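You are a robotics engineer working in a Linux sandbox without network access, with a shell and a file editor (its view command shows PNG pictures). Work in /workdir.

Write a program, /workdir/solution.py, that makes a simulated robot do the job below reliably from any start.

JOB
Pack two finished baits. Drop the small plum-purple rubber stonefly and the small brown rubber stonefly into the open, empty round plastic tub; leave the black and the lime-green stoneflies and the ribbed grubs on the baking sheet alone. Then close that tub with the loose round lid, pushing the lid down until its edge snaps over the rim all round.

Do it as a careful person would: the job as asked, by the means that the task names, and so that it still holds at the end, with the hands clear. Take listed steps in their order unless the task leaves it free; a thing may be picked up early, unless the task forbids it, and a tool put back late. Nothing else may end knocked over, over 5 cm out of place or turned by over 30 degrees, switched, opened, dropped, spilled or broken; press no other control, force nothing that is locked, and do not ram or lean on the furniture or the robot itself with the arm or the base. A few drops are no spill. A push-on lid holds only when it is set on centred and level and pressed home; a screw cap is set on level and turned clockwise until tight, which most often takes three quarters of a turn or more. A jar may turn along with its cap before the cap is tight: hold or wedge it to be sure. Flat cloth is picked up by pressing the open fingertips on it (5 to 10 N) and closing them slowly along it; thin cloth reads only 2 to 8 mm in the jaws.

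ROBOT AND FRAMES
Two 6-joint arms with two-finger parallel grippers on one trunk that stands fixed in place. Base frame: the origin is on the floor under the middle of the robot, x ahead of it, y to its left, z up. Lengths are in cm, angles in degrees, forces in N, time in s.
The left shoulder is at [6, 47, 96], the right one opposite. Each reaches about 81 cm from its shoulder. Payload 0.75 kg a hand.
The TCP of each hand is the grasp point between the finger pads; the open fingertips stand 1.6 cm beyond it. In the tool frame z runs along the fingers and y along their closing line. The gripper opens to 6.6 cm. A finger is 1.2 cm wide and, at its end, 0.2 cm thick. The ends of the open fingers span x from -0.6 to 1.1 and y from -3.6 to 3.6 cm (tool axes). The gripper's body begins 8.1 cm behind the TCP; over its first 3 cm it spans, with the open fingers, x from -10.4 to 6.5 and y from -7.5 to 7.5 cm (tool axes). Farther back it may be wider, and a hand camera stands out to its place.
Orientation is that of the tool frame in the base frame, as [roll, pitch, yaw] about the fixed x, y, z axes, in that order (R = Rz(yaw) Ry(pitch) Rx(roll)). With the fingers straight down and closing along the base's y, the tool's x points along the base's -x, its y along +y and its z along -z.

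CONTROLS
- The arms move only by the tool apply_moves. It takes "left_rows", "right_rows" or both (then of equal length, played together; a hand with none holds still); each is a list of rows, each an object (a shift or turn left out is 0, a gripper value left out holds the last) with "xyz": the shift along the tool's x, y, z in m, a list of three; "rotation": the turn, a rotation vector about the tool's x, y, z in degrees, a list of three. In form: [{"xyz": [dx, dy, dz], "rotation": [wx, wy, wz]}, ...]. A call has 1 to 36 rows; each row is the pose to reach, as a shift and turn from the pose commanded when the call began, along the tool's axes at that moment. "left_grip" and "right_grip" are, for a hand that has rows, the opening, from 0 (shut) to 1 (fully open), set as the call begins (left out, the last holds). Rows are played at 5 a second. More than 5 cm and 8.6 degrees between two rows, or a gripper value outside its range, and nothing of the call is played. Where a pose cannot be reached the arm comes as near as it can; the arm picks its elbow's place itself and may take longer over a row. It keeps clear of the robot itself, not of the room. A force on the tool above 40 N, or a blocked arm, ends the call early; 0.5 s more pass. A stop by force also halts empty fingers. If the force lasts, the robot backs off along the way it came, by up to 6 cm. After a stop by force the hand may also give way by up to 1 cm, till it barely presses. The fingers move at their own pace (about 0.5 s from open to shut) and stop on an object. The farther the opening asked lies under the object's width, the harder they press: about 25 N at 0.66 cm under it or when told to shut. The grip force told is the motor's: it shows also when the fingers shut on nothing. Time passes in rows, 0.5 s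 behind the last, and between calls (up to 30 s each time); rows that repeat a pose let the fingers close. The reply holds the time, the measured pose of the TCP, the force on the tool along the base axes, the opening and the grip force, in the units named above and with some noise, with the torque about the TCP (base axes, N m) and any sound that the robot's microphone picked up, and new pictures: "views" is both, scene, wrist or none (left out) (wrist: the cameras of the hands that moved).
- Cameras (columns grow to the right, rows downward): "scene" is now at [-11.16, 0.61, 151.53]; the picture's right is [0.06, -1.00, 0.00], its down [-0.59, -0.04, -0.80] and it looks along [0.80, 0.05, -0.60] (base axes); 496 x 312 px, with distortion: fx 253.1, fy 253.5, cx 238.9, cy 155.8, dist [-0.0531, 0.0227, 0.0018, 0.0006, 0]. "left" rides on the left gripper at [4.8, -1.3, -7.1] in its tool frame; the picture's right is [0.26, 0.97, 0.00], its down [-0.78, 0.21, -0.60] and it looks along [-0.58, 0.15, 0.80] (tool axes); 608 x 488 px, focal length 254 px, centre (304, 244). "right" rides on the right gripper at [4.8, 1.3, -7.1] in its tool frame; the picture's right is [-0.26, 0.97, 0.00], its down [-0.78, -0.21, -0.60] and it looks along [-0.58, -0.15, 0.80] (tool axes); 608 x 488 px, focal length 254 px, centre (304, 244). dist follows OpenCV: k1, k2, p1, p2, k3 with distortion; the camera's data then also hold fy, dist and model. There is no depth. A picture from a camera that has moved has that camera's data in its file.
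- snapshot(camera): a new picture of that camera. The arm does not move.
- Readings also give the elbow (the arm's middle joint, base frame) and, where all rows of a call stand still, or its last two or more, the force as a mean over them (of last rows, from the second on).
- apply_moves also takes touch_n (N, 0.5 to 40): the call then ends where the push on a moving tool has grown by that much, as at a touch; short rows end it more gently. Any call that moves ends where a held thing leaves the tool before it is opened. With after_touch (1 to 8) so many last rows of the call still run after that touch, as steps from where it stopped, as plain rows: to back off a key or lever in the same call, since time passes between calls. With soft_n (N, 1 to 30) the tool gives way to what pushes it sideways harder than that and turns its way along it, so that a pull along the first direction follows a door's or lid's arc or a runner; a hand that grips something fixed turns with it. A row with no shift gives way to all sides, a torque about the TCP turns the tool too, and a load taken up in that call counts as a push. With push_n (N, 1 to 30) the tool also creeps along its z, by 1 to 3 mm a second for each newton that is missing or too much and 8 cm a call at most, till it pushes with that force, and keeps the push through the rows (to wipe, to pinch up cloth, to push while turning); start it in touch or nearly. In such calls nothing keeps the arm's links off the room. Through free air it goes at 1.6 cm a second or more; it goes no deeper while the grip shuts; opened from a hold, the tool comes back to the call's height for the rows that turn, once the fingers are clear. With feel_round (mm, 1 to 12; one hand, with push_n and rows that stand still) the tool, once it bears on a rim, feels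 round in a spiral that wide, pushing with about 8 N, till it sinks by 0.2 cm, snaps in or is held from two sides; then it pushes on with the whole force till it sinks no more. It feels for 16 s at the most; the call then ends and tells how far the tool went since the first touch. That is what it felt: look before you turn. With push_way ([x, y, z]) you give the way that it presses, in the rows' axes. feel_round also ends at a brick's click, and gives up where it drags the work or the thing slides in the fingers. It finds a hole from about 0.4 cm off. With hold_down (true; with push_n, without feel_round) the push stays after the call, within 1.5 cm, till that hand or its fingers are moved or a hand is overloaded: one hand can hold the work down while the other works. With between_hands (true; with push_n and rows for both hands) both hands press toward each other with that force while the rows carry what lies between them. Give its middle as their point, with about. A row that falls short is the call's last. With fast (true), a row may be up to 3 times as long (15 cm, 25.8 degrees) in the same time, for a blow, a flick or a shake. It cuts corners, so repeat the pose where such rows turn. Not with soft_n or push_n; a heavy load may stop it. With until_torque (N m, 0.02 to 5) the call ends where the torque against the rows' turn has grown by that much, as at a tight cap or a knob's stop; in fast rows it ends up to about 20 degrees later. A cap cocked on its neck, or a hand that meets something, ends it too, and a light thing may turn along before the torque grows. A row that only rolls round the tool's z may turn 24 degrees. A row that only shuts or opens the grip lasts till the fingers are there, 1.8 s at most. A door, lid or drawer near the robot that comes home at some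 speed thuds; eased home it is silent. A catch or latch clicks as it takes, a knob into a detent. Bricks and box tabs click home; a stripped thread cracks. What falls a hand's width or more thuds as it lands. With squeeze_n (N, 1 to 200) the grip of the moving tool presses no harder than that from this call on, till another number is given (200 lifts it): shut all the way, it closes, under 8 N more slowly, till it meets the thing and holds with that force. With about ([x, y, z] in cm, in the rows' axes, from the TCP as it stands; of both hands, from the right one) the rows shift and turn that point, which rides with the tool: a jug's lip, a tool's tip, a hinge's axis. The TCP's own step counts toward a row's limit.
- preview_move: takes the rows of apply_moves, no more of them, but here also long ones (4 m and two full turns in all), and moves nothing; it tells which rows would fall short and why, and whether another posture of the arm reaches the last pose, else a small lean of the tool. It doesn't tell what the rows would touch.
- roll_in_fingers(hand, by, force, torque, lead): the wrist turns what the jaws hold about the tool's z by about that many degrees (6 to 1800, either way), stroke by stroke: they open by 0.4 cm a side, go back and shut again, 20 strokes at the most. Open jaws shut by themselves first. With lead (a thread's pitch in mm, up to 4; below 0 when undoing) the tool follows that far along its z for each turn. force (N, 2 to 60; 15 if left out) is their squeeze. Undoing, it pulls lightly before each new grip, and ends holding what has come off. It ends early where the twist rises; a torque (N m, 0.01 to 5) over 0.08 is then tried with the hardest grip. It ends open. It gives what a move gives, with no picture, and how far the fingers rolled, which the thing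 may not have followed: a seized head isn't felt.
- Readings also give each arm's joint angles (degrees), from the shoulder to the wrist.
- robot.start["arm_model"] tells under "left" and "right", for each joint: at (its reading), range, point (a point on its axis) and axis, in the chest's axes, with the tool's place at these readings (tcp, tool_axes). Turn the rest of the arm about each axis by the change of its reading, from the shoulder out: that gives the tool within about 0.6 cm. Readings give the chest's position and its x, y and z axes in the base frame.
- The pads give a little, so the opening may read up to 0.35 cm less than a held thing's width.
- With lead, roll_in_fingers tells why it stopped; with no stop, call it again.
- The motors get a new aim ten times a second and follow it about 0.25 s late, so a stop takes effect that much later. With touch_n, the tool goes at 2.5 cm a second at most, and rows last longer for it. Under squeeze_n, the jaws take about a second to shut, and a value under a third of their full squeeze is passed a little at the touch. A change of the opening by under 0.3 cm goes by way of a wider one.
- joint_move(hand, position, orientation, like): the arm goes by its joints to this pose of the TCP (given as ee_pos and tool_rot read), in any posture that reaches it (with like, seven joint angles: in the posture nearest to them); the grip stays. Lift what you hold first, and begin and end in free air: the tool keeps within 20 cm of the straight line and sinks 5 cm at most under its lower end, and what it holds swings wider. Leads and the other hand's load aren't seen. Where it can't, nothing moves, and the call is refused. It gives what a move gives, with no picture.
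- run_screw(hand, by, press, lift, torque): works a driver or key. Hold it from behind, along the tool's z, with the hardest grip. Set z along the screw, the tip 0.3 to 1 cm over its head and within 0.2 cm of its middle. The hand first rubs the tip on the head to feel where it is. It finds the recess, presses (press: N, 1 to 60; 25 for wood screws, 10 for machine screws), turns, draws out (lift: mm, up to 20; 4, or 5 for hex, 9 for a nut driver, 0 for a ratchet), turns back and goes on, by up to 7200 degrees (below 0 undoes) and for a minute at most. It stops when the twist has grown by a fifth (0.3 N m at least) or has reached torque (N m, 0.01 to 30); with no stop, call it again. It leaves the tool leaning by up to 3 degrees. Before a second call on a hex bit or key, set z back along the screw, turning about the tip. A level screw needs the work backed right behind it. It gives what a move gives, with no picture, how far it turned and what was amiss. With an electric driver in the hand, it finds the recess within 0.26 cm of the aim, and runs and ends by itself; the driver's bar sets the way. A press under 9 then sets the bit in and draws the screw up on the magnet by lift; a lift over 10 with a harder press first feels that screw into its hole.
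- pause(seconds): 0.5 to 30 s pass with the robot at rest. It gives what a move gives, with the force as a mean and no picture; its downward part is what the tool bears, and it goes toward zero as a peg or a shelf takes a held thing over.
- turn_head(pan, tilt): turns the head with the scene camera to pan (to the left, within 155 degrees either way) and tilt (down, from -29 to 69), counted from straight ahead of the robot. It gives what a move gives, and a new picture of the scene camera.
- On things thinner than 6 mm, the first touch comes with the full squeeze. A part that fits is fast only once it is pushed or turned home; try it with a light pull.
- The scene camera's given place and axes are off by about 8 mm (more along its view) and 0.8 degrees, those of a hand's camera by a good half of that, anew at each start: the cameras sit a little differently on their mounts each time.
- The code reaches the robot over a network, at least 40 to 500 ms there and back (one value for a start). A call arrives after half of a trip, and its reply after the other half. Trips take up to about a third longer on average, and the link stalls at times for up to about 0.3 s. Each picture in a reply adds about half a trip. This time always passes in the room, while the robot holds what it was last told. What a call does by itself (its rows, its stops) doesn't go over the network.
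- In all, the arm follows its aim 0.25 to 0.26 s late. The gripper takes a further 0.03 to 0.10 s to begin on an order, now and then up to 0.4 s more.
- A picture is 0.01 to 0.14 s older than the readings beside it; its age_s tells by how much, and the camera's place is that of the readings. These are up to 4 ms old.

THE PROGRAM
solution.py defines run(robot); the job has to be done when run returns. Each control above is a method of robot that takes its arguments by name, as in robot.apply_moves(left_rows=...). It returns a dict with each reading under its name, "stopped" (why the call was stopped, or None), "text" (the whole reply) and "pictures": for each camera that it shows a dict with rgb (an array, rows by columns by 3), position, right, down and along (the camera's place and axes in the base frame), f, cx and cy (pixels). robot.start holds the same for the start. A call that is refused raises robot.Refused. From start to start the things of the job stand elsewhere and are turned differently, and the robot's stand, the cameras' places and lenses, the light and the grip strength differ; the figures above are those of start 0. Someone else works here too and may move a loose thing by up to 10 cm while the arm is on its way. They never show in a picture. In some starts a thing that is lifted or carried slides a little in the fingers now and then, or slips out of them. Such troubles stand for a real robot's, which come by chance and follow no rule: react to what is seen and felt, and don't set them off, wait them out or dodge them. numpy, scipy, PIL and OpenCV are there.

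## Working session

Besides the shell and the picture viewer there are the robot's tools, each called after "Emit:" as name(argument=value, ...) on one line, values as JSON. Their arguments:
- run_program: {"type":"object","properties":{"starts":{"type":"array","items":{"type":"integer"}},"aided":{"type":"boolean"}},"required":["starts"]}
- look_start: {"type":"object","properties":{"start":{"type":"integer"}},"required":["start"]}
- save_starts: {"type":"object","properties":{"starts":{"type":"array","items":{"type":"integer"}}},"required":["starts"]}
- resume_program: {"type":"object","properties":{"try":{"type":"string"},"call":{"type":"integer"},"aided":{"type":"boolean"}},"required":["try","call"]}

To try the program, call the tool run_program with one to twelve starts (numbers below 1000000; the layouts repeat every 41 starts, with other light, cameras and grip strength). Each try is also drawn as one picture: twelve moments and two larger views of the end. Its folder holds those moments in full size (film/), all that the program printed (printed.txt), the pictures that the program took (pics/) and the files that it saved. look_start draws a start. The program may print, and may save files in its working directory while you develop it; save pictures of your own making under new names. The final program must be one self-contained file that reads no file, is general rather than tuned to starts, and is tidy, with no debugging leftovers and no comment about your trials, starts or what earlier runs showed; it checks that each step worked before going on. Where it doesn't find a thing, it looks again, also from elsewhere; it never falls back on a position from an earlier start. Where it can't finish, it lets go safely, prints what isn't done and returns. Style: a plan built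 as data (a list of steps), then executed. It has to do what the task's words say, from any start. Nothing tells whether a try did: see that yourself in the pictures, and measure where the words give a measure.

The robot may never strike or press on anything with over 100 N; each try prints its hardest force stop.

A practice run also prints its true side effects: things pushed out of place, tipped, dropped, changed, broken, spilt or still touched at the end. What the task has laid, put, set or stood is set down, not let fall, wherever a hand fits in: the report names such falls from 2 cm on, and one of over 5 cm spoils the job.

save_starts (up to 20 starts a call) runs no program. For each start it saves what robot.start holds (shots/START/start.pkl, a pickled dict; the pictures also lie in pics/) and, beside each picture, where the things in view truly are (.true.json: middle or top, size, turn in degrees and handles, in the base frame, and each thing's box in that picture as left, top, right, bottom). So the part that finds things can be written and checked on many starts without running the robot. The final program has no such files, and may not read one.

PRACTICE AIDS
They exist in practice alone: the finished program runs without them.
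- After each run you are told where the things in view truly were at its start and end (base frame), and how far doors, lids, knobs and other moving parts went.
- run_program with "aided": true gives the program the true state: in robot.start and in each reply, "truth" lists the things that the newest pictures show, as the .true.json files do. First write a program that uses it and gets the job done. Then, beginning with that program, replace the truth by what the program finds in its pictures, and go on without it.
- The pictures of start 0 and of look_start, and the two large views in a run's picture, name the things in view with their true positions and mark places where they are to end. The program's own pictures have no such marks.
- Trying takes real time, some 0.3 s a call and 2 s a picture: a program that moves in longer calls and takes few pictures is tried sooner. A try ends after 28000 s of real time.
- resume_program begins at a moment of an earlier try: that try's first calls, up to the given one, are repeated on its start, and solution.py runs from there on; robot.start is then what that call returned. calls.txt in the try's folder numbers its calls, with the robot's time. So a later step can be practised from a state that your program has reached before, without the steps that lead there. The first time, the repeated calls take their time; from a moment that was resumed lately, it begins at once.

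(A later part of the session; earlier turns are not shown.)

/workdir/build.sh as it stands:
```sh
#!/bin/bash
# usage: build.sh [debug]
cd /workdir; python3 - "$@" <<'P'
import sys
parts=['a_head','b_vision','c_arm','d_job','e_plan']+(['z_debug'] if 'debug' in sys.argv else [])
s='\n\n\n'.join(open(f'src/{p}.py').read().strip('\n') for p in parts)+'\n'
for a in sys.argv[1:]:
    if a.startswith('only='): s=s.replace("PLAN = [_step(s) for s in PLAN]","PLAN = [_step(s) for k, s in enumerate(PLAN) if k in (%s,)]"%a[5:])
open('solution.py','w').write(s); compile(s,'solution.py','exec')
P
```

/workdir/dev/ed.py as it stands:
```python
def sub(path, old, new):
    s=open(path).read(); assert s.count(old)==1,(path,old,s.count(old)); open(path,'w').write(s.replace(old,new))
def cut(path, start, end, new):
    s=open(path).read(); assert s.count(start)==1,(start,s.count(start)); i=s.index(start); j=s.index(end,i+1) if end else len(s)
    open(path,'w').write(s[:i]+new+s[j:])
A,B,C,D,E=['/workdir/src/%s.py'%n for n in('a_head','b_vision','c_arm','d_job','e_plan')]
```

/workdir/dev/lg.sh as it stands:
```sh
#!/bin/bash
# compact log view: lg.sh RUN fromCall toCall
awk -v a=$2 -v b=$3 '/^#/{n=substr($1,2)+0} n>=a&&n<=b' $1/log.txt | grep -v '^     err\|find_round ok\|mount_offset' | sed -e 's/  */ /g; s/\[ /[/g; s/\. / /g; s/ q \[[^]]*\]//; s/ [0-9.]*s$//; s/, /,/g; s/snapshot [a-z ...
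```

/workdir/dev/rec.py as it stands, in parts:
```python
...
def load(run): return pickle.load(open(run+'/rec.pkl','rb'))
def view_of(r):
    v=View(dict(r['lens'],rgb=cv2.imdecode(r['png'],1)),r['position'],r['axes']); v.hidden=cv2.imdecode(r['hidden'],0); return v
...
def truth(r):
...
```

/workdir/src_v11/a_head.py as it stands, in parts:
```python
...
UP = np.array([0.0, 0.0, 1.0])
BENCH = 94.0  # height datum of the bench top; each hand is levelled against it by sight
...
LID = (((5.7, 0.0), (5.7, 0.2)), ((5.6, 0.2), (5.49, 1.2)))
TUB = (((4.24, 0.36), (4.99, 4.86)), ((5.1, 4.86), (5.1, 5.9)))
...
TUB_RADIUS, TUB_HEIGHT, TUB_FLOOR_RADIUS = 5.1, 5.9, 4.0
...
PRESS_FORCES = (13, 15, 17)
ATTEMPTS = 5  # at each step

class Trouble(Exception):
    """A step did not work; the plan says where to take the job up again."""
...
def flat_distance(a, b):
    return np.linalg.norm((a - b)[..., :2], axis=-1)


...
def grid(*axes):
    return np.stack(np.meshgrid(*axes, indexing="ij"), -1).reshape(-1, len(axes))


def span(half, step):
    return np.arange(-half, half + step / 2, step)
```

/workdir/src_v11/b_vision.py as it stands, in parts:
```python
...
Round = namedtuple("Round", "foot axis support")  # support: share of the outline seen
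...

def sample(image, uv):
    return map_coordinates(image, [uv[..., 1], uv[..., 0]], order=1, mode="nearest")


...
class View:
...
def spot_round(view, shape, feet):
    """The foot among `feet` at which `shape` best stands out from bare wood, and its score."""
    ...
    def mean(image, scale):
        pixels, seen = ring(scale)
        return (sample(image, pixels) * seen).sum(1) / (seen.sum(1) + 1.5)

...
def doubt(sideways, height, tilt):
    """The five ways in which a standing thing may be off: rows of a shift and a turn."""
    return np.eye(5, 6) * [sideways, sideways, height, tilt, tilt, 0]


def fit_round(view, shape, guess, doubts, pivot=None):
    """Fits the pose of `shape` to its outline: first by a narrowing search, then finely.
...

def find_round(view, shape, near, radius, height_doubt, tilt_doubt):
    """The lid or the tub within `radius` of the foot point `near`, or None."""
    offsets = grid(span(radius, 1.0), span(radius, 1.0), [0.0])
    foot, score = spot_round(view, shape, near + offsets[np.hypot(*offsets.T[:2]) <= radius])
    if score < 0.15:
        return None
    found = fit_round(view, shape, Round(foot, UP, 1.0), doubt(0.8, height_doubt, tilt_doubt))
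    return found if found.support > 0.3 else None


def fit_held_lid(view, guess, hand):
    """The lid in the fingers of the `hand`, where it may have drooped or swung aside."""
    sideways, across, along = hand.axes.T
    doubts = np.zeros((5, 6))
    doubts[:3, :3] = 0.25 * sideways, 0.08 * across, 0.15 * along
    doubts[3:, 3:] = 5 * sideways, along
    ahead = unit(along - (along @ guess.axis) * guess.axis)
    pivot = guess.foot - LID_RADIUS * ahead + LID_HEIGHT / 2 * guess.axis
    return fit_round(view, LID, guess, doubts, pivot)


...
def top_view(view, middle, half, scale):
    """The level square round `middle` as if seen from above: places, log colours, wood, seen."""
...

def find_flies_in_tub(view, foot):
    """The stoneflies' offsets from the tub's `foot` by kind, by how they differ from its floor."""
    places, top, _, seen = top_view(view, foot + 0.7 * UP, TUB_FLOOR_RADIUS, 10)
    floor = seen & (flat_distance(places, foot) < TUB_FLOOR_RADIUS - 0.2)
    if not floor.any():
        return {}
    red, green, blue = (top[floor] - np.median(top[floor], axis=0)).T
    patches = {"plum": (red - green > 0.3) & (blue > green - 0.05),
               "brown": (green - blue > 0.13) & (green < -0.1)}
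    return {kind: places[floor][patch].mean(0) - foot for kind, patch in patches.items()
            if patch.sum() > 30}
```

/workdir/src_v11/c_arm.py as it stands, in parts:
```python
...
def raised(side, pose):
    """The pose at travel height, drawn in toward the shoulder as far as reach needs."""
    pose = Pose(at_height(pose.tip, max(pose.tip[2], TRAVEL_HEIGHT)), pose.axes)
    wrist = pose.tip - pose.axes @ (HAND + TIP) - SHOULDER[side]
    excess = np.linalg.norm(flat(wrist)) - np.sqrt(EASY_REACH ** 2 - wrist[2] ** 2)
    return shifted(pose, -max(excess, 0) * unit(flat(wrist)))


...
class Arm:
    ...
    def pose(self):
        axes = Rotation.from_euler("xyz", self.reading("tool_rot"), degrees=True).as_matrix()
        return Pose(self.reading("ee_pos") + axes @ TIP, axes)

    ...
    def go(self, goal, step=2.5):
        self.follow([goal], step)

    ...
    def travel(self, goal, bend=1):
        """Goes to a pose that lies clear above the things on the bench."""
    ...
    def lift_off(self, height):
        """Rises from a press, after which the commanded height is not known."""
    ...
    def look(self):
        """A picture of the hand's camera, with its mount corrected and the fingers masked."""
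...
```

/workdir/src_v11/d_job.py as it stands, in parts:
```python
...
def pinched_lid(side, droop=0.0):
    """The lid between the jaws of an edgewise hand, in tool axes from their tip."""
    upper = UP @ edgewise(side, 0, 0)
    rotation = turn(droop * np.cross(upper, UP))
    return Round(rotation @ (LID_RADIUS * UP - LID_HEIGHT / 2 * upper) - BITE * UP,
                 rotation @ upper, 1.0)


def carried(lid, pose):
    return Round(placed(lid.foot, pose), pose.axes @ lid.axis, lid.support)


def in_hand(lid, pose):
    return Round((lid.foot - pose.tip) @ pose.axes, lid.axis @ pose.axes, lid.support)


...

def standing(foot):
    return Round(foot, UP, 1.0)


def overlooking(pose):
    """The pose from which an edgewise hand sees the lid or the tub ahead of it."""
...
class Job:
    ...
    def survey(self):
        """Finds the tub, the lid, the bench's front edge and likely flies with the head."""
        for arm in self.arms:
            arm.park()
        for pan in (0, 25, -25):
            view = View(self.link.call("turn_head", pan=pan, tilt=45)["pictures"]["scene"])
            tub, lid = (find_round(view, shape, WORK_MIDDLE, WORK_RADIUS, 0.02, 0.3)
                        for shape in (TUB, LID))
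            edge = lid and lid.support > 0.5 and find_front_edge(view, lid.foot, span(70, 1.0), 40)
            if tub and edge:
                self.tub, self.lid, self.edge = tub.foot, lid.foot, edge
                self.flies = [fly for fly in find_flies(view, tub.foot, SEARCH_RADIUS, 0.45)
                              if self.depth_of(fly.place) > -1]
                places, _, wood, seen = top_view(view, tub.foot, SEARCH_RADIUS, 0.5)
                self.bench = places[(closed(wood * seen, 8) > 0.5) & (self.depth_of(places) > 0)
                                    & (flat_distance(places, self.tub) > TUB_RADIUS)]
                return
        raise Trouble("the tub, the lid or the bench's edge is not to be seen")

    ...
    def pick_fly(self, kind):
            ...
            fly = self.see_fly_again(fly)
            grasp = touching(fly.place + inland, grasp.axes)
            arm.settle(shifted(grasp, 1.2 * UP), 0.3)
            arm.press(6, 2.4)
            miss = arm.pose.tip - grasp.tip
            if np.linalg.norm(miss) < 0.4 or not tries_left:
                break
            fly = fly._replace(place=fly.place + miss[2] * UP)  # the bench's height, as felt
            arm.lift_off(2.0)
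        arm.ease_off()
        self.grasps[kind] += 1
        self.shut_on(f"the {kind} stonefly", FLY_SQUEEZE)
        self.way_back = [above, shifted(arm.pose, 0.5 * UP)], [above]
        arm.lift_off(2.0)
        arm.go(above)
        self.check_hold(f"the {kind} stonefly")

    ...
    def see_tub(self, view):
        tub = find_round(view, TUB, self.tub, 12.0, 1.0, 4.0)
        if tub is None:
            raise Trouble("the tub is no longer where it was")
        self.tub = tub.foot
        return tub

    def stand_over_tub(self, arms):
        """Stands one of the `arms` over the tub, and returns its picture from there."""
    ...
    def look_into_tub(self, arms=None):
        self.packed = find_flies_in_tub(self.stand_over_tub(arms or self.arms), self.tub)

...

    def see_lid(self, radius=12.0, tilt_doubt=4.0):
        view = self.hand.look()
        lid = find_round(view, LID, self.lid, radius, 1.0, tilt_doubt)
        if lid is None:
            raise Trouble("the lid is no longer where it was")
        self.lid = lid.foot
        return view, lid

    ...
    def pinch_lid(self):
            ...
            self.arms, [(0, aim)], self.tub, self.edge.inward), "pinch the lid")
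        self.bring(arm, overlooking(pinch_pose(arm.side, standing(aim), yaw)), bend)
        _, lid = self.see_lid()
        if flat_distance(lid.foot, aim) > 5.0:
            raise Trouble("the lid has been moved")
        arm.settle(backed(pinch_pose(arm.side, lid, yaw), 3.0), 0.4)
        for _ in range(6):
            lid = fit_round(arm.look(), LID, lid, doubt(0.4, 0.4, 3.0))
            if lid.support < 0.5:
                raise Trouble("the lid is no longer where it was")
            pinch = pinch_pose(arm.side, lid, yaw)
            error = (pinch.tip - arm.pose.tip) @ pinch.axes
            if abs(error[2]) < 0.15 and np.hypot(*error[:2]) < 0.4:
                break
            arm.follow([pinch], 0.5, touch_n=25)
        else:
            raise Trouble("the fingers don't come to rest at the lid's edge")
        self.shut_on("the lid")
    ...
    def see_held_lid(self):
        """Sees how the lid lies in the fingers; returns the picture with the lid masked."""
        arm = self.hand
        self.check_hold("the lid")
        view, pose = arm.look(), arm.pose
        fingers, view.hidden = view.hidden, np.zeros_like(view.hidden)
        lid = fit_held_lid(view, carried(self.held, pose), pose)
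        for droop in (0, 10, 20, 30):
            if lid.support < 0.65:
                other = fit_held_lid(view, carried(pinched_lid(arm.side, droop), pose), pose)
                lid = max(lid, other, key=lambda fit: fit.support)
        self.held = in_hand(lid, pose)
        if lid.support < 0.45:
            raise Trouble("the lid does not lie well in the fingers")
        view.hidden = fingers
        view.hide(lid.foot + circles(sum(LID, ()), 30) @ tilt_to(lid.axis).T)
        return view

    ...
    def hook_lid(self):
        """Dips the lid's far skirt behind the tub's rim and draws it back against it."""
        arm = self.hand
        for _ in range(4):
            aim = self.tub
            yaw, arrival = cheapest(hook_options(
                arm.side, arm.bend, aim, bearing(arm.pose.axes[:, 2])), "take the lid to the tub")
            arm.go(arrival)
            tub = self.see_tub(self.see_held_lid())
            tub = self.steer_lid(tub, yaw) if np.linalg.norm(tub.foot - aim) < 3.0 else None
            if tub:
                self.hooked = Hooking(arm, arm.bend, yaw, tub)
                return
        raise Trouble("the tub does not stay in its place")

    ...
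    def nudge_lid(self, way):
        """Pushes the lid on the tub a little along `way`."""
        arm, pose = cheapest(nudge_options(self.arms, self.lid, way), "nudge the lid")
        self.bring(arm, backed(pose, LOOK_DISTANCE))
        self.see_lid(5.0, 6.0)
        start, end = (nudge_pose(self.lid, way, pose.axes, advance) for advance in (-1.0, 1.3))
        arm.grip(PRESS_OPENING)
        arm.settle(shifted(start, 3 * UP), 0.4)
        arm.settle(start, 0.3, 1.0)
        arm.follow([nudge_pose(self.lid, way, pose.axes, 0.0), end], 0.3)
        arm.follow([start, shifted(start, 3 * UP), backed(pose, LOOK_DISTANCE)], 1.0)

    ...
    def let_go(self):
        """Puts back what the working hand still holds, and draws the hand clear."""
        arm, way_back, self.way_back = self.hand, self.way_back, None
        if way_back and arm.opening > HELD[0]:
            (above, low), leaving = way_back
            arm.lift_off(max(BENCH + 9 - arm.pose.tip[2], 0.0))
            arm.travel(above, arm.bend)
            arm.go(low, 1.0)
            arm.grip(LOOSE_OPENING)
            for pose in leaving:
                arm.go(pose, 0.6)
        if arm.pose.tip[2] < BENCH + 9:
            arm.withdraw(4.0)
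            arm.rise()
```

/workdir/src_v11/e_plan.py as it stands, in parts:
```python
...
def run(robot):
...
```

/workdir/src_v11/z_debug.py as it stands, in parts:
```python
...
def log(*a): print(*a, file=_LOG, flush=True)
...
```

```bash
cd /workdir; cat > dev/e30.py <<'P'
exec(open('dev/ed.py').read())
cut(B,'def find_round(','def fit_held_lid','''def find_round(view, shape, near, radius, height_doubt, tilt_doubt):
    """The lid or the tub within `radius` of the foot point `near`, or None."""
    offsets = grid(span(radius, 1.0), span(radius, 1.0), [0.0])
    feet, best = near + offsets[flat_distance(offsets, 0 * UP) <= radius], Round(near, UP, 0.0)
    for rise in height_doubt * np.array([0, 1.5, -1.5, 3, -3]):
        foot, score = spot_round(view, shape, feet + rise * UP)
        if score > 0.15:
            found = fit_round(view, shape, standing(foot), doubt(0.8, height_doubt, tilt_doubt))
            best = found if found.support > best.support + 0.05 else best
        if best.support > CLEAR:
            break
    return best if best.support > 0.3 else None


''')
sub(D,'''def standing(foot):
    return Round(foot, UP, 1.0)


''','')
sub(B,'''def sample(image, uv):''','''def standing(foot):
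    return Round(foot, UP, 1.0)


def sample(image, uv):''')
sub(A,'''ATTEMPTS = 5''','''PLAIN, CLEAR = 0.5, 0.65  # shares of an outline that must be seen to go by it, and to be sure
ATTEMPTS = 5''')
cut(B,'def find_flies_in_tub',None,'''def find_flies_in_tub(view, foot):
    """The stoneflies' offsets from the tub's `foot` by kind, by how they differ from its floor."""
    places, top, _, seen = top_view(view, foot + 0.7 * UP, TUB_RADIUS + 1, 10)
    floor = seen & (flat_distance(places, foot) < TUB_FLOOR_RADIUS + 0.3)
    if not floor.any():
        return {}
    red, green, blue = (top[floor] - np.median(top[floor], axis=0)).T
    patches = {"plum": (red - green > 0.22) & (blue > green - 0.05)}
    around = (cv2.medianBlur((top * 40).astype(np.uint8), 25) + 0.5) / 40
    red, green, blue = (top - around)[floor].T
    patches["brown"] = (green - blue > 0.13) & (green < 0.1)
    return {kind: places[floor][patch].mean(0) - foot for kind, patch in patches.items()
            if patch.sum() > 25}
''')
P
python3 dev/e30.py; ./build.sh debug; cat dev/rec.py; ls runs | tail -30 | tr '\n' ' '
```

```text
import pickle,sys,time,json,os
exec(''.join(open('/workdir/src/'+f+'.py').read()+'\n' for f in('a_head','b_vision','c_arm','d_job')))
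np.set_printoptions(precision=2,suppress=True,linewidth=200)
def load(run): return pickle.load(open(run+'/rec.pkl','rb'))
def view_of(r):
    v=View(dict(r['lens'],rgb=cv2.imdecode(r['png'],1)),r['position'],r['axes']); v.hidden=cv2.imdecode(r['hidden'],0); return v
def bgr(v): return np.ascontiguousarray(v.lens['rgb'][...,::-1])
def truth(r):
    T={}
    for t in r['truth'] or []:
        n=t['name']
        if n in('plum stonefly','brown stonefly'): T[n[:-9]]=t
        elif n in('tub lid','bait tub'):
            z=t['centre'][2]
            if (n=='bait tub' and z==97.4 or n=='tub lid' and z==99.9) and not t.get('tilt'): continue
            T[n[-3:]]=t
    return T
def montage(ims,cols,scale,out='dev/a.png'):
    ims=[cv2.resize(i,None,fx=scale,fy=scale,interpolation=cv2.INTER_AREA if scale<1 else cv2.INTER_CUBIC) for i in ims]
    H=max(i.shape[0] for i in ims); W=max(i.shape[1] for i in ims); M=np.zeros((H*((len(ims)+cols-1)//cols),W*cols,3),np.uint8)
    for k,i in enumerate(ims): M[k//cols*H:k//cols*H+i.shape[0],k%cols*W:k%cols*W+i.shape[1]]=i
    cv2.imwrite(out,M)
def label(im,t): cv2.putText(im,str(t),(5,25),0,0.8,(0,255,255),2); return im
def overlay(v,shape,f,crop=True,zoom=2,text=''):
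    im=cv2.resize(bgr(v),None,fx=zoom,fy=zoom,interpolation=cv2.INTER_CUBIC)
    uv=v.project(next(contours(v,shape,f.foot,f.axis)))
    P=lambda x:np.round(((x+0.5)*zoom-0.5)*8).astype(np.int32)
    for p in P(uv): cv2.circle(im,tuple(map(int,p)),6,(0,0,255),-1,cv2.LINE_AA,3)
    if crop:
        lo=np.maximum((uv.min(0)-15)*zoom,0).astype(int); hi=((uv.max(0)+15)*zoom).astype(int); im=im[lo[1]:hi[1],lo[0]:hi[0]].copy()
    return label(im,text)
def strip(ims,height=None,width=2000,out='dev/a.png'):
    if height: ims=[cv2.resize(i,(max(1,i.shape[1]*height//i.shape[0]),height),interpolation=cv2.INTER_AREA) for i in ims]
    H=max(i.shape[0] for i in ims); rows=[[]]
    for i in ims:
        if sum(j.shape[1] for j in rows[-1])+i.shape[1]>width: rows.append([])
        rows[-1].append(i)
    W=max(sum(j.shape[1] for j in r) for r in rows); M=np.zeros((H*len(rows),W,3),np.uint8)
    for k,r in enumerate(rows):
        x=0
        for i in r: M[k*H:k*H+i.shape[0],x:x+i.shape[1]]=i; x+=i.shape[1]
    cv2.imwrite(out,M)
if __name__=='__main__':
    run,cols,scale=sys.argv[1],int(sys.argv[2]),float(sys.argv[3]); ns=list(map(int,sys.argv[4:])); ims={}
    for r in load(run):
        if r['n'] in ns and r['n'] not in ims:
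            v=view_of(r); im=bgr(v)
            cv2.drawContours(im,cv2.findContours(v.hidden,cv2.RETR_LIST,cv2.CHAIN_APPROX_NONE)[0],-1,(0,255,0),1); ims[r['n']]=label(im,r['n'])
    montage(list(ims.values()),cols,scale)
055_start19 055_start20 055_start21 055_start22 055_start23 055_start24 055_start25 056_start16 056_start17 056_start22 056_start28 056_start9 057_start0 057_start1 057_start16 057_start26 057_start27 057_start29 058_start84 058_start85 058_start86 058_start87 058_start88 058_start89 058_start90 058_start92 058_start93 058_start94 058_start95 058_start96 
```

```bash
cd /workdir; nproc; cat > dev/t_fr.py <<'P'
import sys; sys.path.insert(0,'/workdir/dev')
from rec import *
import glob
from multiprocessing import Pool
def one(run):
    out=[]
    for r in load(run):
        if r['f']!='find_round': continue
        a=list(r['args']); shape=LID if len(a[0][0])==2 and a[0][0][0][0]==5.7 else TUB; a[0]=shape
        old=r['out']; kind='lid' if shape is LID else 'tub'
        if old is not None and old[2]>0.65: out.append((run[5:],r['n'],r['step'],kind,a[3],old[2],old[2],None)); continue
        new=find_round(view_of(r),*a)
        T=truth(r).get(kind)
        out.append((run[5:],r['n'],r['step'],kind,a[3],old[2] if old else 0,new.support if new else 0,
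          'old %s new %s true %s'%(old[0].round(1) if old else None,new.foot.round(1) if new else None,T and (T['centre'],T.get('tilt')))))
    return out
runs=[r for r in sorted(glob.glob('runs/05[5-8]*')) if os.path.exists(r+'/rec.pkl')]
with Pool(4) as p: R=sum(p.map(one,runs),[])
pickle.dump(R,open('dev/fr.pkl','wb'))
from collections import defaultdict
G=defaultdict(list)
for r in R: G[(r[2],r[3],r[4])].append(r[6])
for k,v in G.items(): print(k,len(v),np.percentile(v,[0,5,25,50]))
for r in R:
    if r[7] and abs(r[5]-r[6])>0.001: print(*r[:4],'%.2f %.2f'%r[5:7],r[7])
P
time python3 dev/t_fr.py
```

```text
2
('find the things', 'tub', 0.02) 94 [0.4  0.66 0.74 0.82]
('find the things', 'lid', 0.02) 94 [0.31 0.37 0.72 0.92]
('look into the tub', 'tub', 1.0) 86 [0.   0.55 0.69 0.75]
('drop the plum stonefly', 'tub', 1.0) 66 [0.58 0.64 0.75 0.8 ]
('drop the brown stonefly', 'tub', 1.0) 58 [0.44 0.62 0.72 0.77]
('slide the lid near the edge', 'lid', 1.0) 45 [0.   0.   0.68 0.9 ]
('slide the lid over the edge', 'lid', 1.0) 97 [0.55 0.82 0.9  0.94]
('pinch the lid', 'lid', 1.0) 32 [0.55 0.59 0.69 0.72]
('hook the lid on the tub', 'tub', 1.0) 34 [0.52 0.59 0.67 0.73]
('press the lid home', 'lid', 1.0) 34 [0.   0.8  0.88 0.92]
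('level the lid', 'lid', 1.0) 1 [0.74 0.74 0.74 0.74]
055_start22 196 find the things lid 0.00 0.35 old None new [76.   7.3 94.1] true None
055_start22 206 find the things lid 0.31 0.36 old [73.5  7.6 94. ] new [76.2  7.1 94.1] true None
057_start16 97 pinch the lid lid 0.51 0.66 old [34.2 -0.8 94.4] new [33.1 -0.4 95.1] true ([33.3, -0.3, 94.6], 0)
058_start84 7 look into the tub tub 0.61 0.75 old [42.7  6.9 94.3] new [42.7  7.  94.4] true ([43.7, 7.9, 97.0], 0)
058_start84 24 drop the plum stonefly tub 0.63 0.72 old [42.7  6.9 94.3] new [42.6  6.9 94.3] true ([43.7, 7.9, 97.0], 0)
058_start90 139 level the lid lid 0.46 0.74 old [50.7  2.4 98. ] new [ 50.3   0.4 100. ] true ([50.7, 1.1, 100.0], 6)
058_start90 177 slide the lid near the edge lid 0.00 0.31 old None new [48.7  3.2 97.7] true ([52.5, 1.3, 99.5], 67)
058_start92 7 look into the tub tub 0.64 0.73 old [ 47.5 -10.6  94.2] new [ 47.6 -10.6  94.2] true ([47.8, -10.4, 97.0], 0)
058_start92 29 look into the tub tub 0.63 0.72 old [ 47.5 -10.6  94.2] new [ 47.5 -10.6  94.2] true ([47.8, -10.4, 97.0], 0)
real	2m4.333s
user	3m41.752s
sys	0m10.475s
```

```bash
cd /workdir; cat > dev/e31.py <<'P'
exec(open('dev/ed.py').read())
sub(D,'''    def see_lid(self, radius=12.0, tilt_doubt=4.0):
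        view = self.hand.look()
        lid = find_round(view, LID, self.lid, radius, 1.0, tilt_doubt)
        if lid is None:
''','''    def see_lid(self, radius=12.0, tilt_doubt=4.0, least=PLAIN):
        view = self.hand.look()
        lid = find_round(view, LID, self.lid, radius, 1.0, tilt_doubt)
        if lid is None or lid.support < least:
''')
sub(A,'PLAIN, CLEAR = 0.5, 0.65','PLAIN, CLEAR = 0.48, 0.65')
sub(D,'lid.support > 0.5 and','lid.support > PLAIN and')
sub(D,'''            if lid.support < 0.5:
                raise Trouble("the lid is no longer''','''            if lid.support < PLAIN:
                raise Trouble("the lid is no longer''')
sub(D,'''        if lid.support < 0.5:
            raise Trouble("the lid does not lie on the tub")''','''        if lid.support < PLAIN:
            raise Trouble("the lid does not lie on the tub")''')
sub(D,'self.see_lid(5.0, 6.0)','self.see_lid(5.0, 6.0, CLEAR)')
sub(D,'''                 rotation @ upper, 1.0)''','''                 rotation @ upper, 0.0)''')
cut(D,'''        lid = fit_held_lid(view, carried(self.held, pose), pose)''','''        view.hidden = fingers''','''        lid = fit_held_lid(view, carried(self.held, pose), pose)
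        margin = 0.1 if self.held.support else 0.0  # in favour of how it was last seen
        for droop in (0, 10, 20, 30):
            if lid.support < CLEAR:
                other = fit_held_lid(view, carried(pinched_lid(arm.side, droop), pose), pose)
                if other.support > lid.support + margin:
                    lid, margin = other, 0.0
        if lid.support > PLAIN:
            self.held = in_hand(lid, pose)
        lid = carried(self.held, pose)
''')
sub(D,'''            tub = self.see_tub(self.see_held_lid())
''','''            tub = self.see_tub(self.see_held_lid())
            if not self.held.support:
                raise Trouble("the lid does not lie well in the fingers")
''')
sub(D,'''            arm.lift_off(max(BENCH + 9 - arm.pose.tip[2], 0.0))
            arm.travel(above, arm.bend)
            arm.go(low, 1.0)
''','''            arm.lift_off(2.0)
            arm.rise()
            arm.travel(raised(arm.side, above), arm.bend)
            arm.go(above)
            arm.go(low, 1.0)
''')
sub(D,'''        self.packed = find_flies_in_tub(self.stand_over_tub(arms or self.arms), self.tub)''',
'''        self.packed.update(find_flies_in_tub(self.stand_over_tub(arms or self.arms), self.tub))''')
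P
python3 dev/e31.py; ./build.sh debug; grep -h -A1 "snapshot" runs/05[5-8]*/log.txt | grep -c . ; python3 - <<'P'
import sys; sys.path.insert(0,'/workdir/dev')
from rec import *
import glob
for run in sorted(glob.glob('runs/05[78]*')):
    R=[r for r in load(run) if r['f']=='fit_round' and r['step'] in('pinch the lid','hook the lid on the tub') and len(r['args'])>3]
    d={}
    for r in R: d.setdefault(r['n'],[]).append('%.2f'%r['out'][2])
    print(run[5:],*['/'.join(v) for v in d.values()])
P
```

```text
3143
057_start0 0.51/0.51/0.75 0.78 0.80 0.82 0.82
057_start1 0.84 0.82 0.89 0.91 0.91
057_start16 0.76 0.79 0.93 0.95 0.94
057_start26 0.77 0.82 0.65 0.71 0.66
057_start27 0.42/0.42/0.83 0.78 0.83 0.78 0.82
057_start29 0.50/0.50/0.85 0.80 0.73 0.78 0.84
058_start84 0.78 0.77 0.86 0.85 0.87
058_start85 0.32/0.32/0.66 0.69 0.38/0.35/0.37/0.39/0.40 0.39/0.39/0.63/0.63/0.63 0.65 0.65 0.61/0.33/0.58/0.59/0.60 0.55/0.35/0.50/0.59/0.58 0.60/0.48/0.60/0.61/0.62
058_start86 0.89 0.86 0.92 0.93 0.92
058_start87 0.44/0.44/0.78 0.77 0.67 0.85 0.84
058_start88 0.86 0.84 0.84 0.82 0.82
058_start89 0.81 0.76 0.83 0.82 0.84
058_start90 0.62/0.62/0.78 0.77 0.68 0.76 0.78
058_start92 0.60/0.60/0.60/0.75 0.63/0.32/0.55/0.30/0.19 0.62/0.36/0.35/0.51/0.27 0.69 0.71
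058_start93 0.79 0.78 0.69 0.72 0.74
058_start94 0.55/0.55/0.82 0.66 0.77 0.63/0.46/0.63/0.63/0.62 0.78
058_start95 0.77 0.82 0.71 0.76 0.78
058_start96 0.48/0.48/0.91 0.83 0.85 0.87 0.90
```

```bash
cd /workdir; python3 - <<'P'
import glob,re
import numpy as np
for run in sorted(glob.glob('runs/0[2-9]*')):
    try: L=open(run+'/log.txt').read().split('\n')
    except: continue
    last={}; step=''
    for l in L:
        if l.startswith('=='): step=l[3:]
        if not l.startswith('#'): continue
        cur={k:np.array(eval(v)) for k,v in re.findall(r'(pl|br|tub|lid)(\[[-0-9., ]*\]) [yt]',l)}
        if 'tub' in cur and 'tub' in last and np.linalg.norm(cur['tub']-last['tub'])>3:
            ins={k:round(float(np.linalg.norm((last[k]-last['tub'])[:2])),1) for k in('pl','br') if k in last}
            now={k:round(float(np.linalg.norm((cur[k]-cur['tub'])[:2])),1) for k in('pl','br') if k in cur}
            print(run[5:],step,'moved %.1f'%np.linalg.norm(cur['tub']-last['tub']),ins,now)
        last.update(cur)
P
```

```text
028_start7 pick up the plum stonefly moved 8.5 {'pl': 11.6, 'br': 16.0} {'pl': 16.7, 'br': 18.5}
035_start2 let the lid down moved 98.0 {'pl': 21.0, 'br': 20.3} {'pl': 40.1, 'br': 29.8}
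035_start2 press the lid home moved 51.0 {'pl': 40.1, 'br': 29.8} {'pl': 85.3, 'br': 76.8}
035_start3 let the lid down moved 21.3 {'pl': 20.8, 'br': 14.5} {'pl': 27.0, 'br': 6.5}
035_start7 let the lid down moved 94.1 {'pl': 12.0, 'br': 17.3} {'pl': 30.7, 'br': 36.3}
035_start7 press the lid home moved 3.8 {'pl': 30.7, 'br': 36.3} {'pl': 30.7, 'br': 36.1}
058_start85 find the things moved 13.4 {'pl': 2.1, 'br': 1.0} {'pl': 1.7, 'br': 1.3}
058_start85 hook the lid on the tub moved 7.2 {'pl': 1.6, 'br': 1.2} {'pl': 3.1, 'br': 2.0}
058_start90 level the lid moved 3.2 {'pl': 1.2, 'br': 2.4} {'pl': 1.3, 'br': 2.5}
```

```bash
cd /workdir; ls runs/058_start92; W=170 dev/lg.sh runs/058_start92 0 999 | tail -22; cat runs/058_start92/printed.txt
```

```text
calls.txt
film
film.png
log.txt
pics
printed.txt
rec.pkl
solution.py
#155 S pl[48.9,-9.2,94.7] y-138 tub[47.3,-10.5,97.0] t0 br[47.1,-9.1,94.7] y-106 lid[47.3,-10.5,99.7] t0
#156 r r6 tip [36.23 -11.59 108.7 ] op 6.6
 fit [47.66 -10.93 98.36] axis [1.6 1.2] sup 0.83
 fit [47.65 -10.93 98.36] axis [1.6 1.2] sup 0.84
 fit [47.64 -10.92 98.37] axis [1.6 1.2] sup 0.83
 SLOPE [-1.2 -0.1] stray [-0.3 0.1]
== level the lid
== press the lid home
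#157 r r1 tip [36.25 -11.55 109.92] op 6.6
#158 r jm tip [42.55 -15.07 111.41] op 6.6
#159 r r5 tip [45.84 -12.64 109 ] op 6.6
#160 S pl[48.9,-9.2,94.7] y-138 tub[47.3,-10.5,97.0] t0 br[47.1,-9.1,94.7] y-106 lid[47.3,-10.5,99.7] t0
 fit [47.13 -10.66 99.02] axis [0.1 -0.2] sup 0.89
#161 r r2 right 0.06 tip [45.94 -12.68 109 ] op 0.31
#162 r r7 tip [47.32 -10.59 101.54] op 0.31
#163 r r16 push_n: 13 tip [47.5 -10.44 100.41] op 0.31 [10.9,8.1,19.5]
#164 r r3 tip [47.25 -10.63 100.9 ] op 0.31 heard: snap
#165 r r2 tip [47.24 -10.63 102.42] op 0.31
#166 r jm tip [47.27 -10.61 102.19] op 0.31
#167 r r6 tip [45.82 -12.69 109.08] op 0.31
== leave the tub in its place
#168 r r19 tip [29.99 -47.02 115.94] op 0.31
drop the plum stonefly: the right arm was stopped: stopped in row 5 (right hand): the held thing left the tool; the commanded pose is now the measured one
done
```

Emit:
run_program(starts=[85,90,92,91,97,98], aided=true)

```text
start 85: the program ran to its end; ended at 270 s after 131 calls; force stops 0; side effects: none; picture: runs/059_start85/film.png
truly, at the start (base frame, cm): plum stonefly middle [48.1, 26.9, 94.3], turned -166.0 degrees; bait tub middle [39.8, 8.6, 97.0], turned 74.0 degrees; brown stonefly middle [28.1, 22.2, 94.3], turned 136.0 degrees; tool drawer middle [43.6, -32.4, 83.5], slid to 0.0 (shut 0.0, open 30.0); jug cap middle [61.9, 17.0, 101.2], turned -90.0 degrees; tub lid middle [42.0, -5.0, 94.6], turned -90.0 degrees; tub lid middle [62.9, 14.7, 99.9], turned -90.0 degrees; hook drawer middle [43.6, 10.4, 83.5], slid to 0.0 (shut 0.0, open 30.0); plastisol puck middle [62.9, 14.7, 96.7], turned -90.0 degrees; bait tub middle [62.9, 14.7, 97.4], turned -90.0 degrees; chartreuse bottle cap middle [56.0, -82.0, 108.0],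 turned -90.0 degrees
truly, at the end (base frame, cm): bait tub middle [37.9, 8.7, 97.0], turned 77.0 degrees; tool drawer middle [43.6, -32.4, 83.5], slid to 0.0 (shut 0.0, open 30.0); tub lid middle [37.9, 8.7, 99.6], turned -70.0 degrees; chartreuse bottle cap middle [56.0, -82.0, 108.0], turned -90.0 degrees
truly, parts that move: tool drawer slides from 0 (shut) to 300 (open) mm: 0 at the start, 0 to 0 on the way, 0 at the end; hook drawer slides from 0 (shut) to 300 (open) mm: 0 at the start, 0 to 0 on the way, 0 at the end
done

start 90: the program ran to its end; ended at 275 s after 138 calls; force stops 0; side effects: none; picture: runs/059_start90/film.png
truly, at the start (base frame, cm): plum stonefly middle [52.8, 20.7, 94.3], turned 42.0 degrees; bait tub middle [50.9, 1.5, 97.0], turned -153.0 degrees; brown stonefly middle [39.9, 12.0, 94.3], turned -160.0 degrees; tub lid middle [52.0, -15.0, 94.6], turned -90.0 degrees
truly, at the end (base frame, cm): plum stonefly middle [51.3, 1.3, 94.7], turned -49.0 degrees; bait tub middle [51.0, 1.5, 97.0], turned -153.0 degrees; tool drawer middle [53.6, -42.4, 83.5], slid to 0.0 (shut 0.0, open 30.0)
truly, parts that move: tool drawer slides from 0 (shut) to 300 (open) mm: 0 at the start, 0 to 0 on the way, 0 at the end; hook drawer slides from 0 (shut) to 300 (open) mm: 0 at the start, 0 to 0 on the way, 0 at the end
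level the lid: the lid is no longer where it was
done

start 92: the program ran to its end; ended at 356 s after 150 calls; force stops 0; side effects: none; picture: runs/059_start92/film.png
truly, at the start (base frame, cm): plum stonefly middle [41.2, 4.1, 94.3], turned -145.0 degrees; bait tub middle [47.8, -10.4, 97.0], turned -69.0 degrees; brown stonefly middle [37.2, 9.7, 94.3], turned -73.0 degrees; tub lid middle [47.0, -30.0, 94.6], turned -90.0 degrees; hook drawer middle [48.6, -14.6, 83.5], slid to 0.0 (shut 0.0, open 30.0); jug cap middle [66.9, -8.0, 101.2], turned -90.0 degrees; tub lid middle [67.9, -10.3, 99.9], turned -90.0 degrees
truly, at the end (base frame, cm): plum stonefly middle [48.0, -9.2, 94.7], turned -140.0 degrees; bait tub middle [46.9, -10.6, 97.0], turned -66.0 degrees; brown stonefly middle [47.6, -12.3, 94.7], turned -59.0 degrees; tool drawer middle [48.6, -57.4, 83.5], slid to 0.0 (shut 0.0, open 30.0); tub lid middle [46.9, -10.6, 99.7], turned -89.0 degrees
truly, parts that move: hook drawer slides from 0 (shut) to 300 (open) mm: 0 at the start, 0 to 0 on the way, 0 at the end; tool drawer slides from 0 (shut) to 300 (open) mm: 0 at the start, 0 to 0 on the way, 0 at the end
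pick up the brown stonefly: the brown stonefly is no longer where it was
drop the brown stonefly: the brown stonefly is not to be seen in the tub
done

start 91: the program ran to its end; ended at 261 s after 132 calls; force stops 0; side effects: none; picture: runs/059_start91/film.png
truly, at the start (base frame, cm): plum stonefly middle [52.5, 13.5, 94.3], turned -157.0 degrees; bait tub middle [41.6, 12.4, 97.0], turned 7.0 degrees; brown stonefly middle [32.0, 19.1, 94.3], turned 58.0 degrees; tool drawer middle [48.6, -37.4, 83.5], slid to 0.0 (shut 0.0, open 30.0); jug cap middle [66.9, 12.0, 101.2], turned -90.0 degrees; hook drawer middle [48.6, 5.4, 83.5], slid to 0.0 (shut 0.0, open 30.0); tub lid middle [47.0, -10.0, 94.6], turned -90.0 degrees
truly, at the end (base frame, cm): bait tub middle [41.6, 12.7, 97.0], turned 8.0 degrees; tub lid middle [41.6, 12.7, 99.6], turned -81.0 degrees; tool drawer middle [48.6, -37.4, 83.5], slid to 0.0 (shut 0.0, open 30.0)
truly, parts that move: tool drawer slides from 0 (shut) to 300 (open) mm: 0 at the start, 0 to 0 on the way, 0 at the end; hook drawer slides from 0 (shut) to 300 (open) mm: 0 at the start, 0 to 0 on the way, 0 at the end
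done

start 97: the program ran to its end; ended at 240 s after 132 calls; force stops 0; side effects: none; picture: runs/059_start97/film.png
truly, at the start (base frame, cm): plum stonefly middle [39.5, 28.7, 94.3], turned -86.0 degrees; bait tub middle [45.7, 10.4, 97.0], turned 119.0 degrees; brown stonefly middle [39.2, 23.5, 94.3], turned 36.0 degrees; tool drawer middle [48.6, -37.4, 83.5], slid to 0.0 (shut 0.0, open 30.0); jug cap middle [66.9, 12.0, 101.2], turned -90.0 degrees
truly, at the end (base frame, cm): bait tub middle [44.4, 10.2, 97.0], turned 122.0 degrees; tool drawer middle [48.6, -37.4, 83.5], slid to 0.0 (shut 0.0, open 30.0); tub lid middle [44.4, 10.2, 99.6], turned -81.0 degrees
truly, parts that move: tool drawer slides from 0 (shut) to 300 (open) mm: 0 at the start, 0 to 0 on the way, 0 at the end; hook drawer slides from 0 (shut) to 300 (open) mm: 0 at the start, 0 to 0 on the way, 0 at the end
done

start 98: the program ran to its end; ended at 299 s after 143 calls; force stops 0; side effects: none; picture: runs/059_start98/film.png
truly, at the start (base frame, cm): plum stonefly middle [39.1, 27.5, 94.3], turned -160.0 degrees; bait tub middle [40.1, 16.6, 97.0], turned -40.0 degrees; brown stonefly middle [54.8, 41.2, 94.3], turned -179.0 degrees; jug cap middle [66.9, 22.0, 101.2], turned -90.0 degrees; tub lid middle [47.0, 0.0, 94.6], turned -90.0 degrees; tool drawer middle [48.6, -27.4, 83.5], slid to 0.0 (shut 0.0, open 30.0); hook drawer middle [48.6, 15.4, 83.5], slid to 0.0 (shut 0.0, open 30.0); tub lid middle [67.9, 19.7, 99.9], turned -90.0 degrees; plastisol puck middle [67.9, 19.7, 96.7], turned -90.0 degrees; bait tub middle [67.9, 19.7, 97.4], turned -90.0 degrees
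truly, at the end (base frame, cm): bait tub middle [38.5, 17.0, 97.0], turned -38.0 degrees; tub lid middle [38.5, 17.0, 99.6], turned -76.0 degrees; tool drawer middle [48.6, -27.4, 83.5], slid to 0.0 (shut 0.0, open 30.0)
truly, parts that move: tool drawer slides from 0 (shut) to 300 (open) mm: 0 at the start, 0 to 0 on the way, 0 at the end; hook drawer slides from 0 (shut) to 300 (open) mm: 0 at the start, 0 to 0 on the way, 0 at the end
done
```

```bash
cd /workdir; python3 dev/sum.py runs/059*; W=170 dev/lg.sh runs/059_start90 120 999; echo; W=170 dev/lg.sh runs/059_start92 134 999
```

```text
059_start85 t270 op0.69 0.0,0.0,2.7/0 m1.9 [-0.1 -1.1] stray [-1.1 0.5] SNAP P done
059_start90 t275 op0.76 0.3,-0.2,3.0/6 m0.1 [2.2 -3.9] stray [0.1 -0.1] <level the lid: the lid is no longer where it was> P SNAP done
059_start91 t261 op0.76 0.0,0.0,2.7/0 m0.4 [-1. -0.3] stray [0.2 0.3] SNAP P done
059_start92 t356 <pick up the br: the brown stonefly is no longer where it was> <drop the brown: the brown stonefly is not to be seen in the tub> op0.65 0.0,0.0,2.7/0 m0.9 [-0. 0.2] stray [-0.4 0.1] P SNAP done
059_start97 t240 op0.75 0.0,0.0,2.7/0 m1.3 [-0.7 -0.5] stray [-0.6 0.3] SNAP P done
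059_start98 t299 op0.67 0.0,0.1,2.7/0 m1.8 [-0.3 -0.6] stray [-1. 0.5] SNAP P done
#120 r r6 tip [40.31 -2.65 101.4 ] op 6.58
#121 S pl[50.9,1.6,94.7] y-48 tub[50.8,1.5,97.0] t0 br[49.9,-1.4,94.7] y132 lid[51.1,1.3,100.0] t6
#122 r r6 tip [40.44 -2.74 107.83] op 6.58
 fit [52.25 -0.1 96.96] axis [7.1 -0.9] sup 0.81
 fit [52.22 -0.11 96.97] axis [7.2 -0.9] sup 0.81
 fit [52.18 -0.11 96.99] axis [7.2 -0.9] sup 0.80
 SLOPE [2.2 -3.9] stray [0.1 -0.1]
== level the lid
#123 r r1 tip [40.54 -2.66 109.28] op 6.58
#124 r jm tip [51.11 -14.39 111.18] op 6.58
#125 r r6 tip [53.91 -13.15 105.78] op 6.58
#126 S pl[50.9,1.6,94.7] y-48 tub[50.8,1.5,97.0] t0 br[49.9,-1.4,94.7] y132 lid[51.1,1.3,100.0] t6
 fit [50.86 2.19 99.11] axis [2.9 -5.8] sup 0.44
 fit [50.38 0.79 100 ] axis [6 -5.2] sup 0.61
 fit [50.85 2.75 99.04] axis [4.1 -7.3] sup 0.44
 fit [50.38 0.75 100.01] axis [6 -5.1] sup 0.61
!! TROUBLE the lid is no longer where it was
== press the lid home
#127 r r21 tip [29.91 -46.9 116.15] op 6.58
#128 l r23 tip [47.8 4.55 105.86] op 6.58
#129 S pl[50.9,1.6,94.7] y-48 tub[50.8,1.5,97.0] t0 br[49.9,-1.4,94.7] y132 lid[51.1,1.3,100.0] t6
 fit [51.19 1.9 98.87] axis [5.9 -4.1] sup 0.80
#130 l r2 left 0.06 tip [47.84 4.35 106.03] op 0.31
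#131 l r6 tip [51.49 1.6 101.58] op 0.31
#132 l r16 push_n: 13 tip [51.95 1.25 100.19] op 0.29 [14.1,-14.1,22.0]
#133 l r3 tip [51.63 1.55 100.27] op 0.29
#134 l r2 tip [51.63 1.57 101.41] op 0.32 heard: snap
#135 l r1 tip [51.66 1.59 102.16] op 0.32
#136 l jm tip [51.65 1.55 101.8 ] op 0.32
#137 l r6 tip [47.85 4.6 105.81] op 0.32
== leave the tub in its place
#138 l r22 tip [29.74 46.87 116.01] op 0.32

#134 r r9 tip [35.84 -11.58 108.68] op 3.53
#135 r r2 right 1.0 tip [35.84 -11.59 108.66] op 6.58
#136 r r6 tip [35.79 -11.45 102.57] op 6.58
#137 S pl[48.0,-9.2,94.7] y-140 tub[46.9,-10.6,97.0] t0 br[47.6,-12.3,94.7] y-59 lid[46.9,-10.6,99.7] t0
#138 r r6 tip [35.98 -11.57 108.91] op 6.58
 fit [47.16 -10.94 98.32] axis [1.7 1.2] sup 0.86
 fit [47.14 -10.94 98.33] axis [1.7 1.2] sup 0.87
 fit [47.13 -10.94 98.33] axis [1.8 1.2] sup 0.88
 SLOPE [-0 0.2] stray [-0.4 0.1]
== level the lid
== press the lid home
#139 r r1 tip [36 -11.53 109.94] op 6.58
#140 r jm tip [42.42 -14.86 111.39] op 6.58
#141 r r5 tip [45.05 -12.84 109.04] op 6.58
#142 S pl[48.0,-9.2,94.7] y-140 tub[46.9,-10.6,97.0] t0 br[47.6,-12.3,94.7] y-59 lid[46.9,-10.6,99.7] t0
 fit [46.74 -10.68 99.05] axis [0.1 -0.2] sup 0.89
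#143 r r2 right 0.06 tip [45.16 -12.84 109.07] op 0.37
#144 r r7 tip [46.83 -10.53 101.58] op 0.37
#145 r r16 push_n: 13 tip [47 -10.35 100.41] op 0.37 [10.9,8.9,20.2]
#146 r r3 tip [46.76 -10.6 100.9 ] op 0.37 heard: snap
#147 r r2 tip [46.8 -10.54 102.43] op 0.37
#148 r jm tip [46.81 -10.5 102.2 ] op 0.37
#149 r r6 tip [45.01 -12.78 109.19] op 0.37
== leave the tub in its place
#150 r r19 tip [29.99 -47.08 116.04] op 0.37
```

View /workdir/runs/059_start90/film.png

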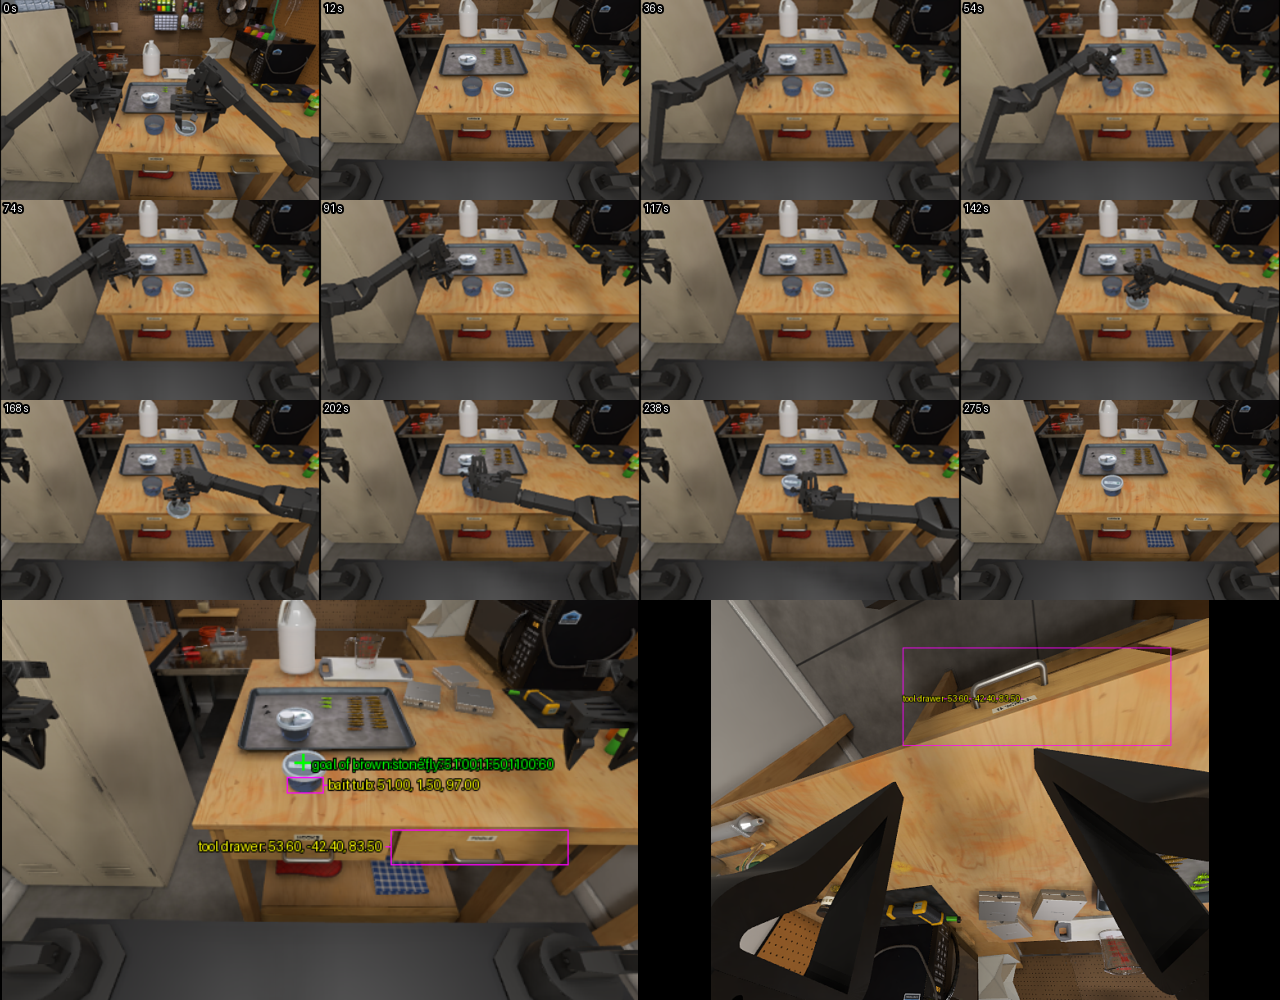

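```bash
cd /workdir; ls runs/059_start92/film runs/059_start90/film; grep -n "heard" runs/*/log.txt | grep -v "snap$" | head; grep -h "heard" runs/05*/log.txt | sed 's/.*heard/heard/' | sort | uniq -c
```

```text
runs/059_start90/film:
00_0s.png
01_12s.png
02_36s.png
03_54s.png
04_74s.png
05_91s.png
06_117s.png
07_142s.png
08_168s.png
09_202s.png
10_238s.png
11_275s.png

runs/059_start92/film:
00_0s.png
01_23s.png
02_41s.png
03_71s.png
04_93s.png
05_120s.png
06_137s.png
07_176s.png
08_204s.png
09_255s.png
10_302s.png
11_356s.png
runs/008_start1/log.txt:24:push 59.5 cmd [ 32.2   14.1  105.86] meas [ 32.45  14.11 101.83] dR [-1.4 -0.4 -0.1] F [4.5, -3.4, 21.1] op 5.31 0.0 J [-50.9  11.6  82.9  -0.6  84.2  -0.7] [('tub', [31.8, 12.3, 96.9], 0, [94.0, 99.9]), ('lid', [31.8, 12.3, 99.5], 0, [98.9, 100.1])] ['heard: snap']
runs/012_start1/log.txt:115:#64 t122 r jm  tip [ 30.62 -46.86 115.45] op 2.22 q [   0.  -16.   86. -180. -112. -180.] heard: thud
runs/021_start1/log.txt:66:    B.settle(Pose(lid.foot+off+2.5*UP,about_z(roll)@ax),0.3); B.press(force,3.0); log(job.link.reply['text'].replace('\n',' | ')[-330:] if 'heard' in job.link.reply['text'] else '', B.reading('force')); B.lift_off(2); B.look()
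runs/030_start7/log.txt:306:#154 t309 r r4  tip [ 34.17 -23.33 111.34] op 0.0  q [ 74. -17. 134.  85. -73.  23.] heard: thud
runs/032_start7/log.txt:494:#283 t509 r jm  tip [ 29.11 -23.14  95.04] op 6.61  q [ 86.  10. 147.  87. -84.  62.] heard: thud, thud
runs/035_start2/log.txt:139:#71 t131 l r7  tip [ 34.06  13.97 111.  ] op 3.05  q [ -66.  -14.  111. -131.  -48.   20.] heard: thud
runs/035_start2/log.txt:145:#73 t133 l r1  tip [ 34.04  13.94 111.13] op 3.03  q [ -66.  -14.  110. -131.  -49.   20.] heard: thud
runs/035_start7/log.txt:121:#59 t119 r r7  tip [ 33.68  -8.88 110.88] op 2.99  q [ 76.   6.  90. 122. -75.  -6.] heard: thud
runs/035_start7/log.txt:127:#61 t122 r r1  tip [ 33.65  -8.87 111.  ] op 2.99  q [ 76.   6.  90. 121. -75.  -6.] heard: thud
runs/055_start22/log.txt:420:#192 t451 r r9  tip [ 24.07  18.28 108.02] op 3.55  q [ 90.  43.  51.  99. -62.  -4.] heard: thud
     35 heard: snap
      1 heard: thud
      1 heard: thud stopped in row 5 (right hand): the held thing left the tool; the commanded pose is now the measured one
```

```bash
cd /workdir; cat dev/xh.py; cat dev/x18.py; tail -3 runs/059_start92/calls.txt | cut -c1-200
```

```text
_OUT=open('out.txt','w')
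def say(*a): print(*a,file=_OUT,flush=True)
def TT(job,name='tub lid',z=99.9):
    for t in job.link.reply.get('truth') or []:
        if t['name']==name and not(t['centre'][2]==z and not t.get('tilt')): return np.array(t['centre']),t.get('tilt',0)
    return np.zeros(3),-1
def LT(job): return TT(job)
def BT(job): return TT(job,'bait tub',97.4)
def run(robot):
  try: exp(robot)
  except Exception: say(traceback.format_exc()[-400:])
  finally: pickle.dump(_REC, open('rec.pkl', 'wb'))
def exp(robot):
    job=Job(robot); job.hand=arm=max(job.arms,key=lambda a:a.pose.axes[2,2])
    for a in job.arms: a.parked=a is not arm
    arm.bend=1 if arm.reading("joint angles")[5]>0 else -1
    arm.swing(arm.pose,arm.bend); arm.look(); L,T=LT(job)[0],BT(job)[0]; job.lid=L-0.6*UP; job.tub=at_height(T,BENCH)
    def note(tag):
        job.hand.look(); l,t=LT(job),BT(job); say(tag,'rel',(l[0]-t[0]).round(1),'tilt',l[1],t[1],'tub moved %.1f'%flat_distance(t[0],T),job.hand.side,job.hand.pose.axes[:,2]); return l[0]-t[0]
    for k in range(3):
        rel=note('before')
        if rel[2]<2.85: break
        job.slope=0.1*unit(flat(rel)); job.level_lid()
    note('end')
148 349.6 s joint_move
149 351.6 s apply_moves
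150 356.3 s apply_moves
```

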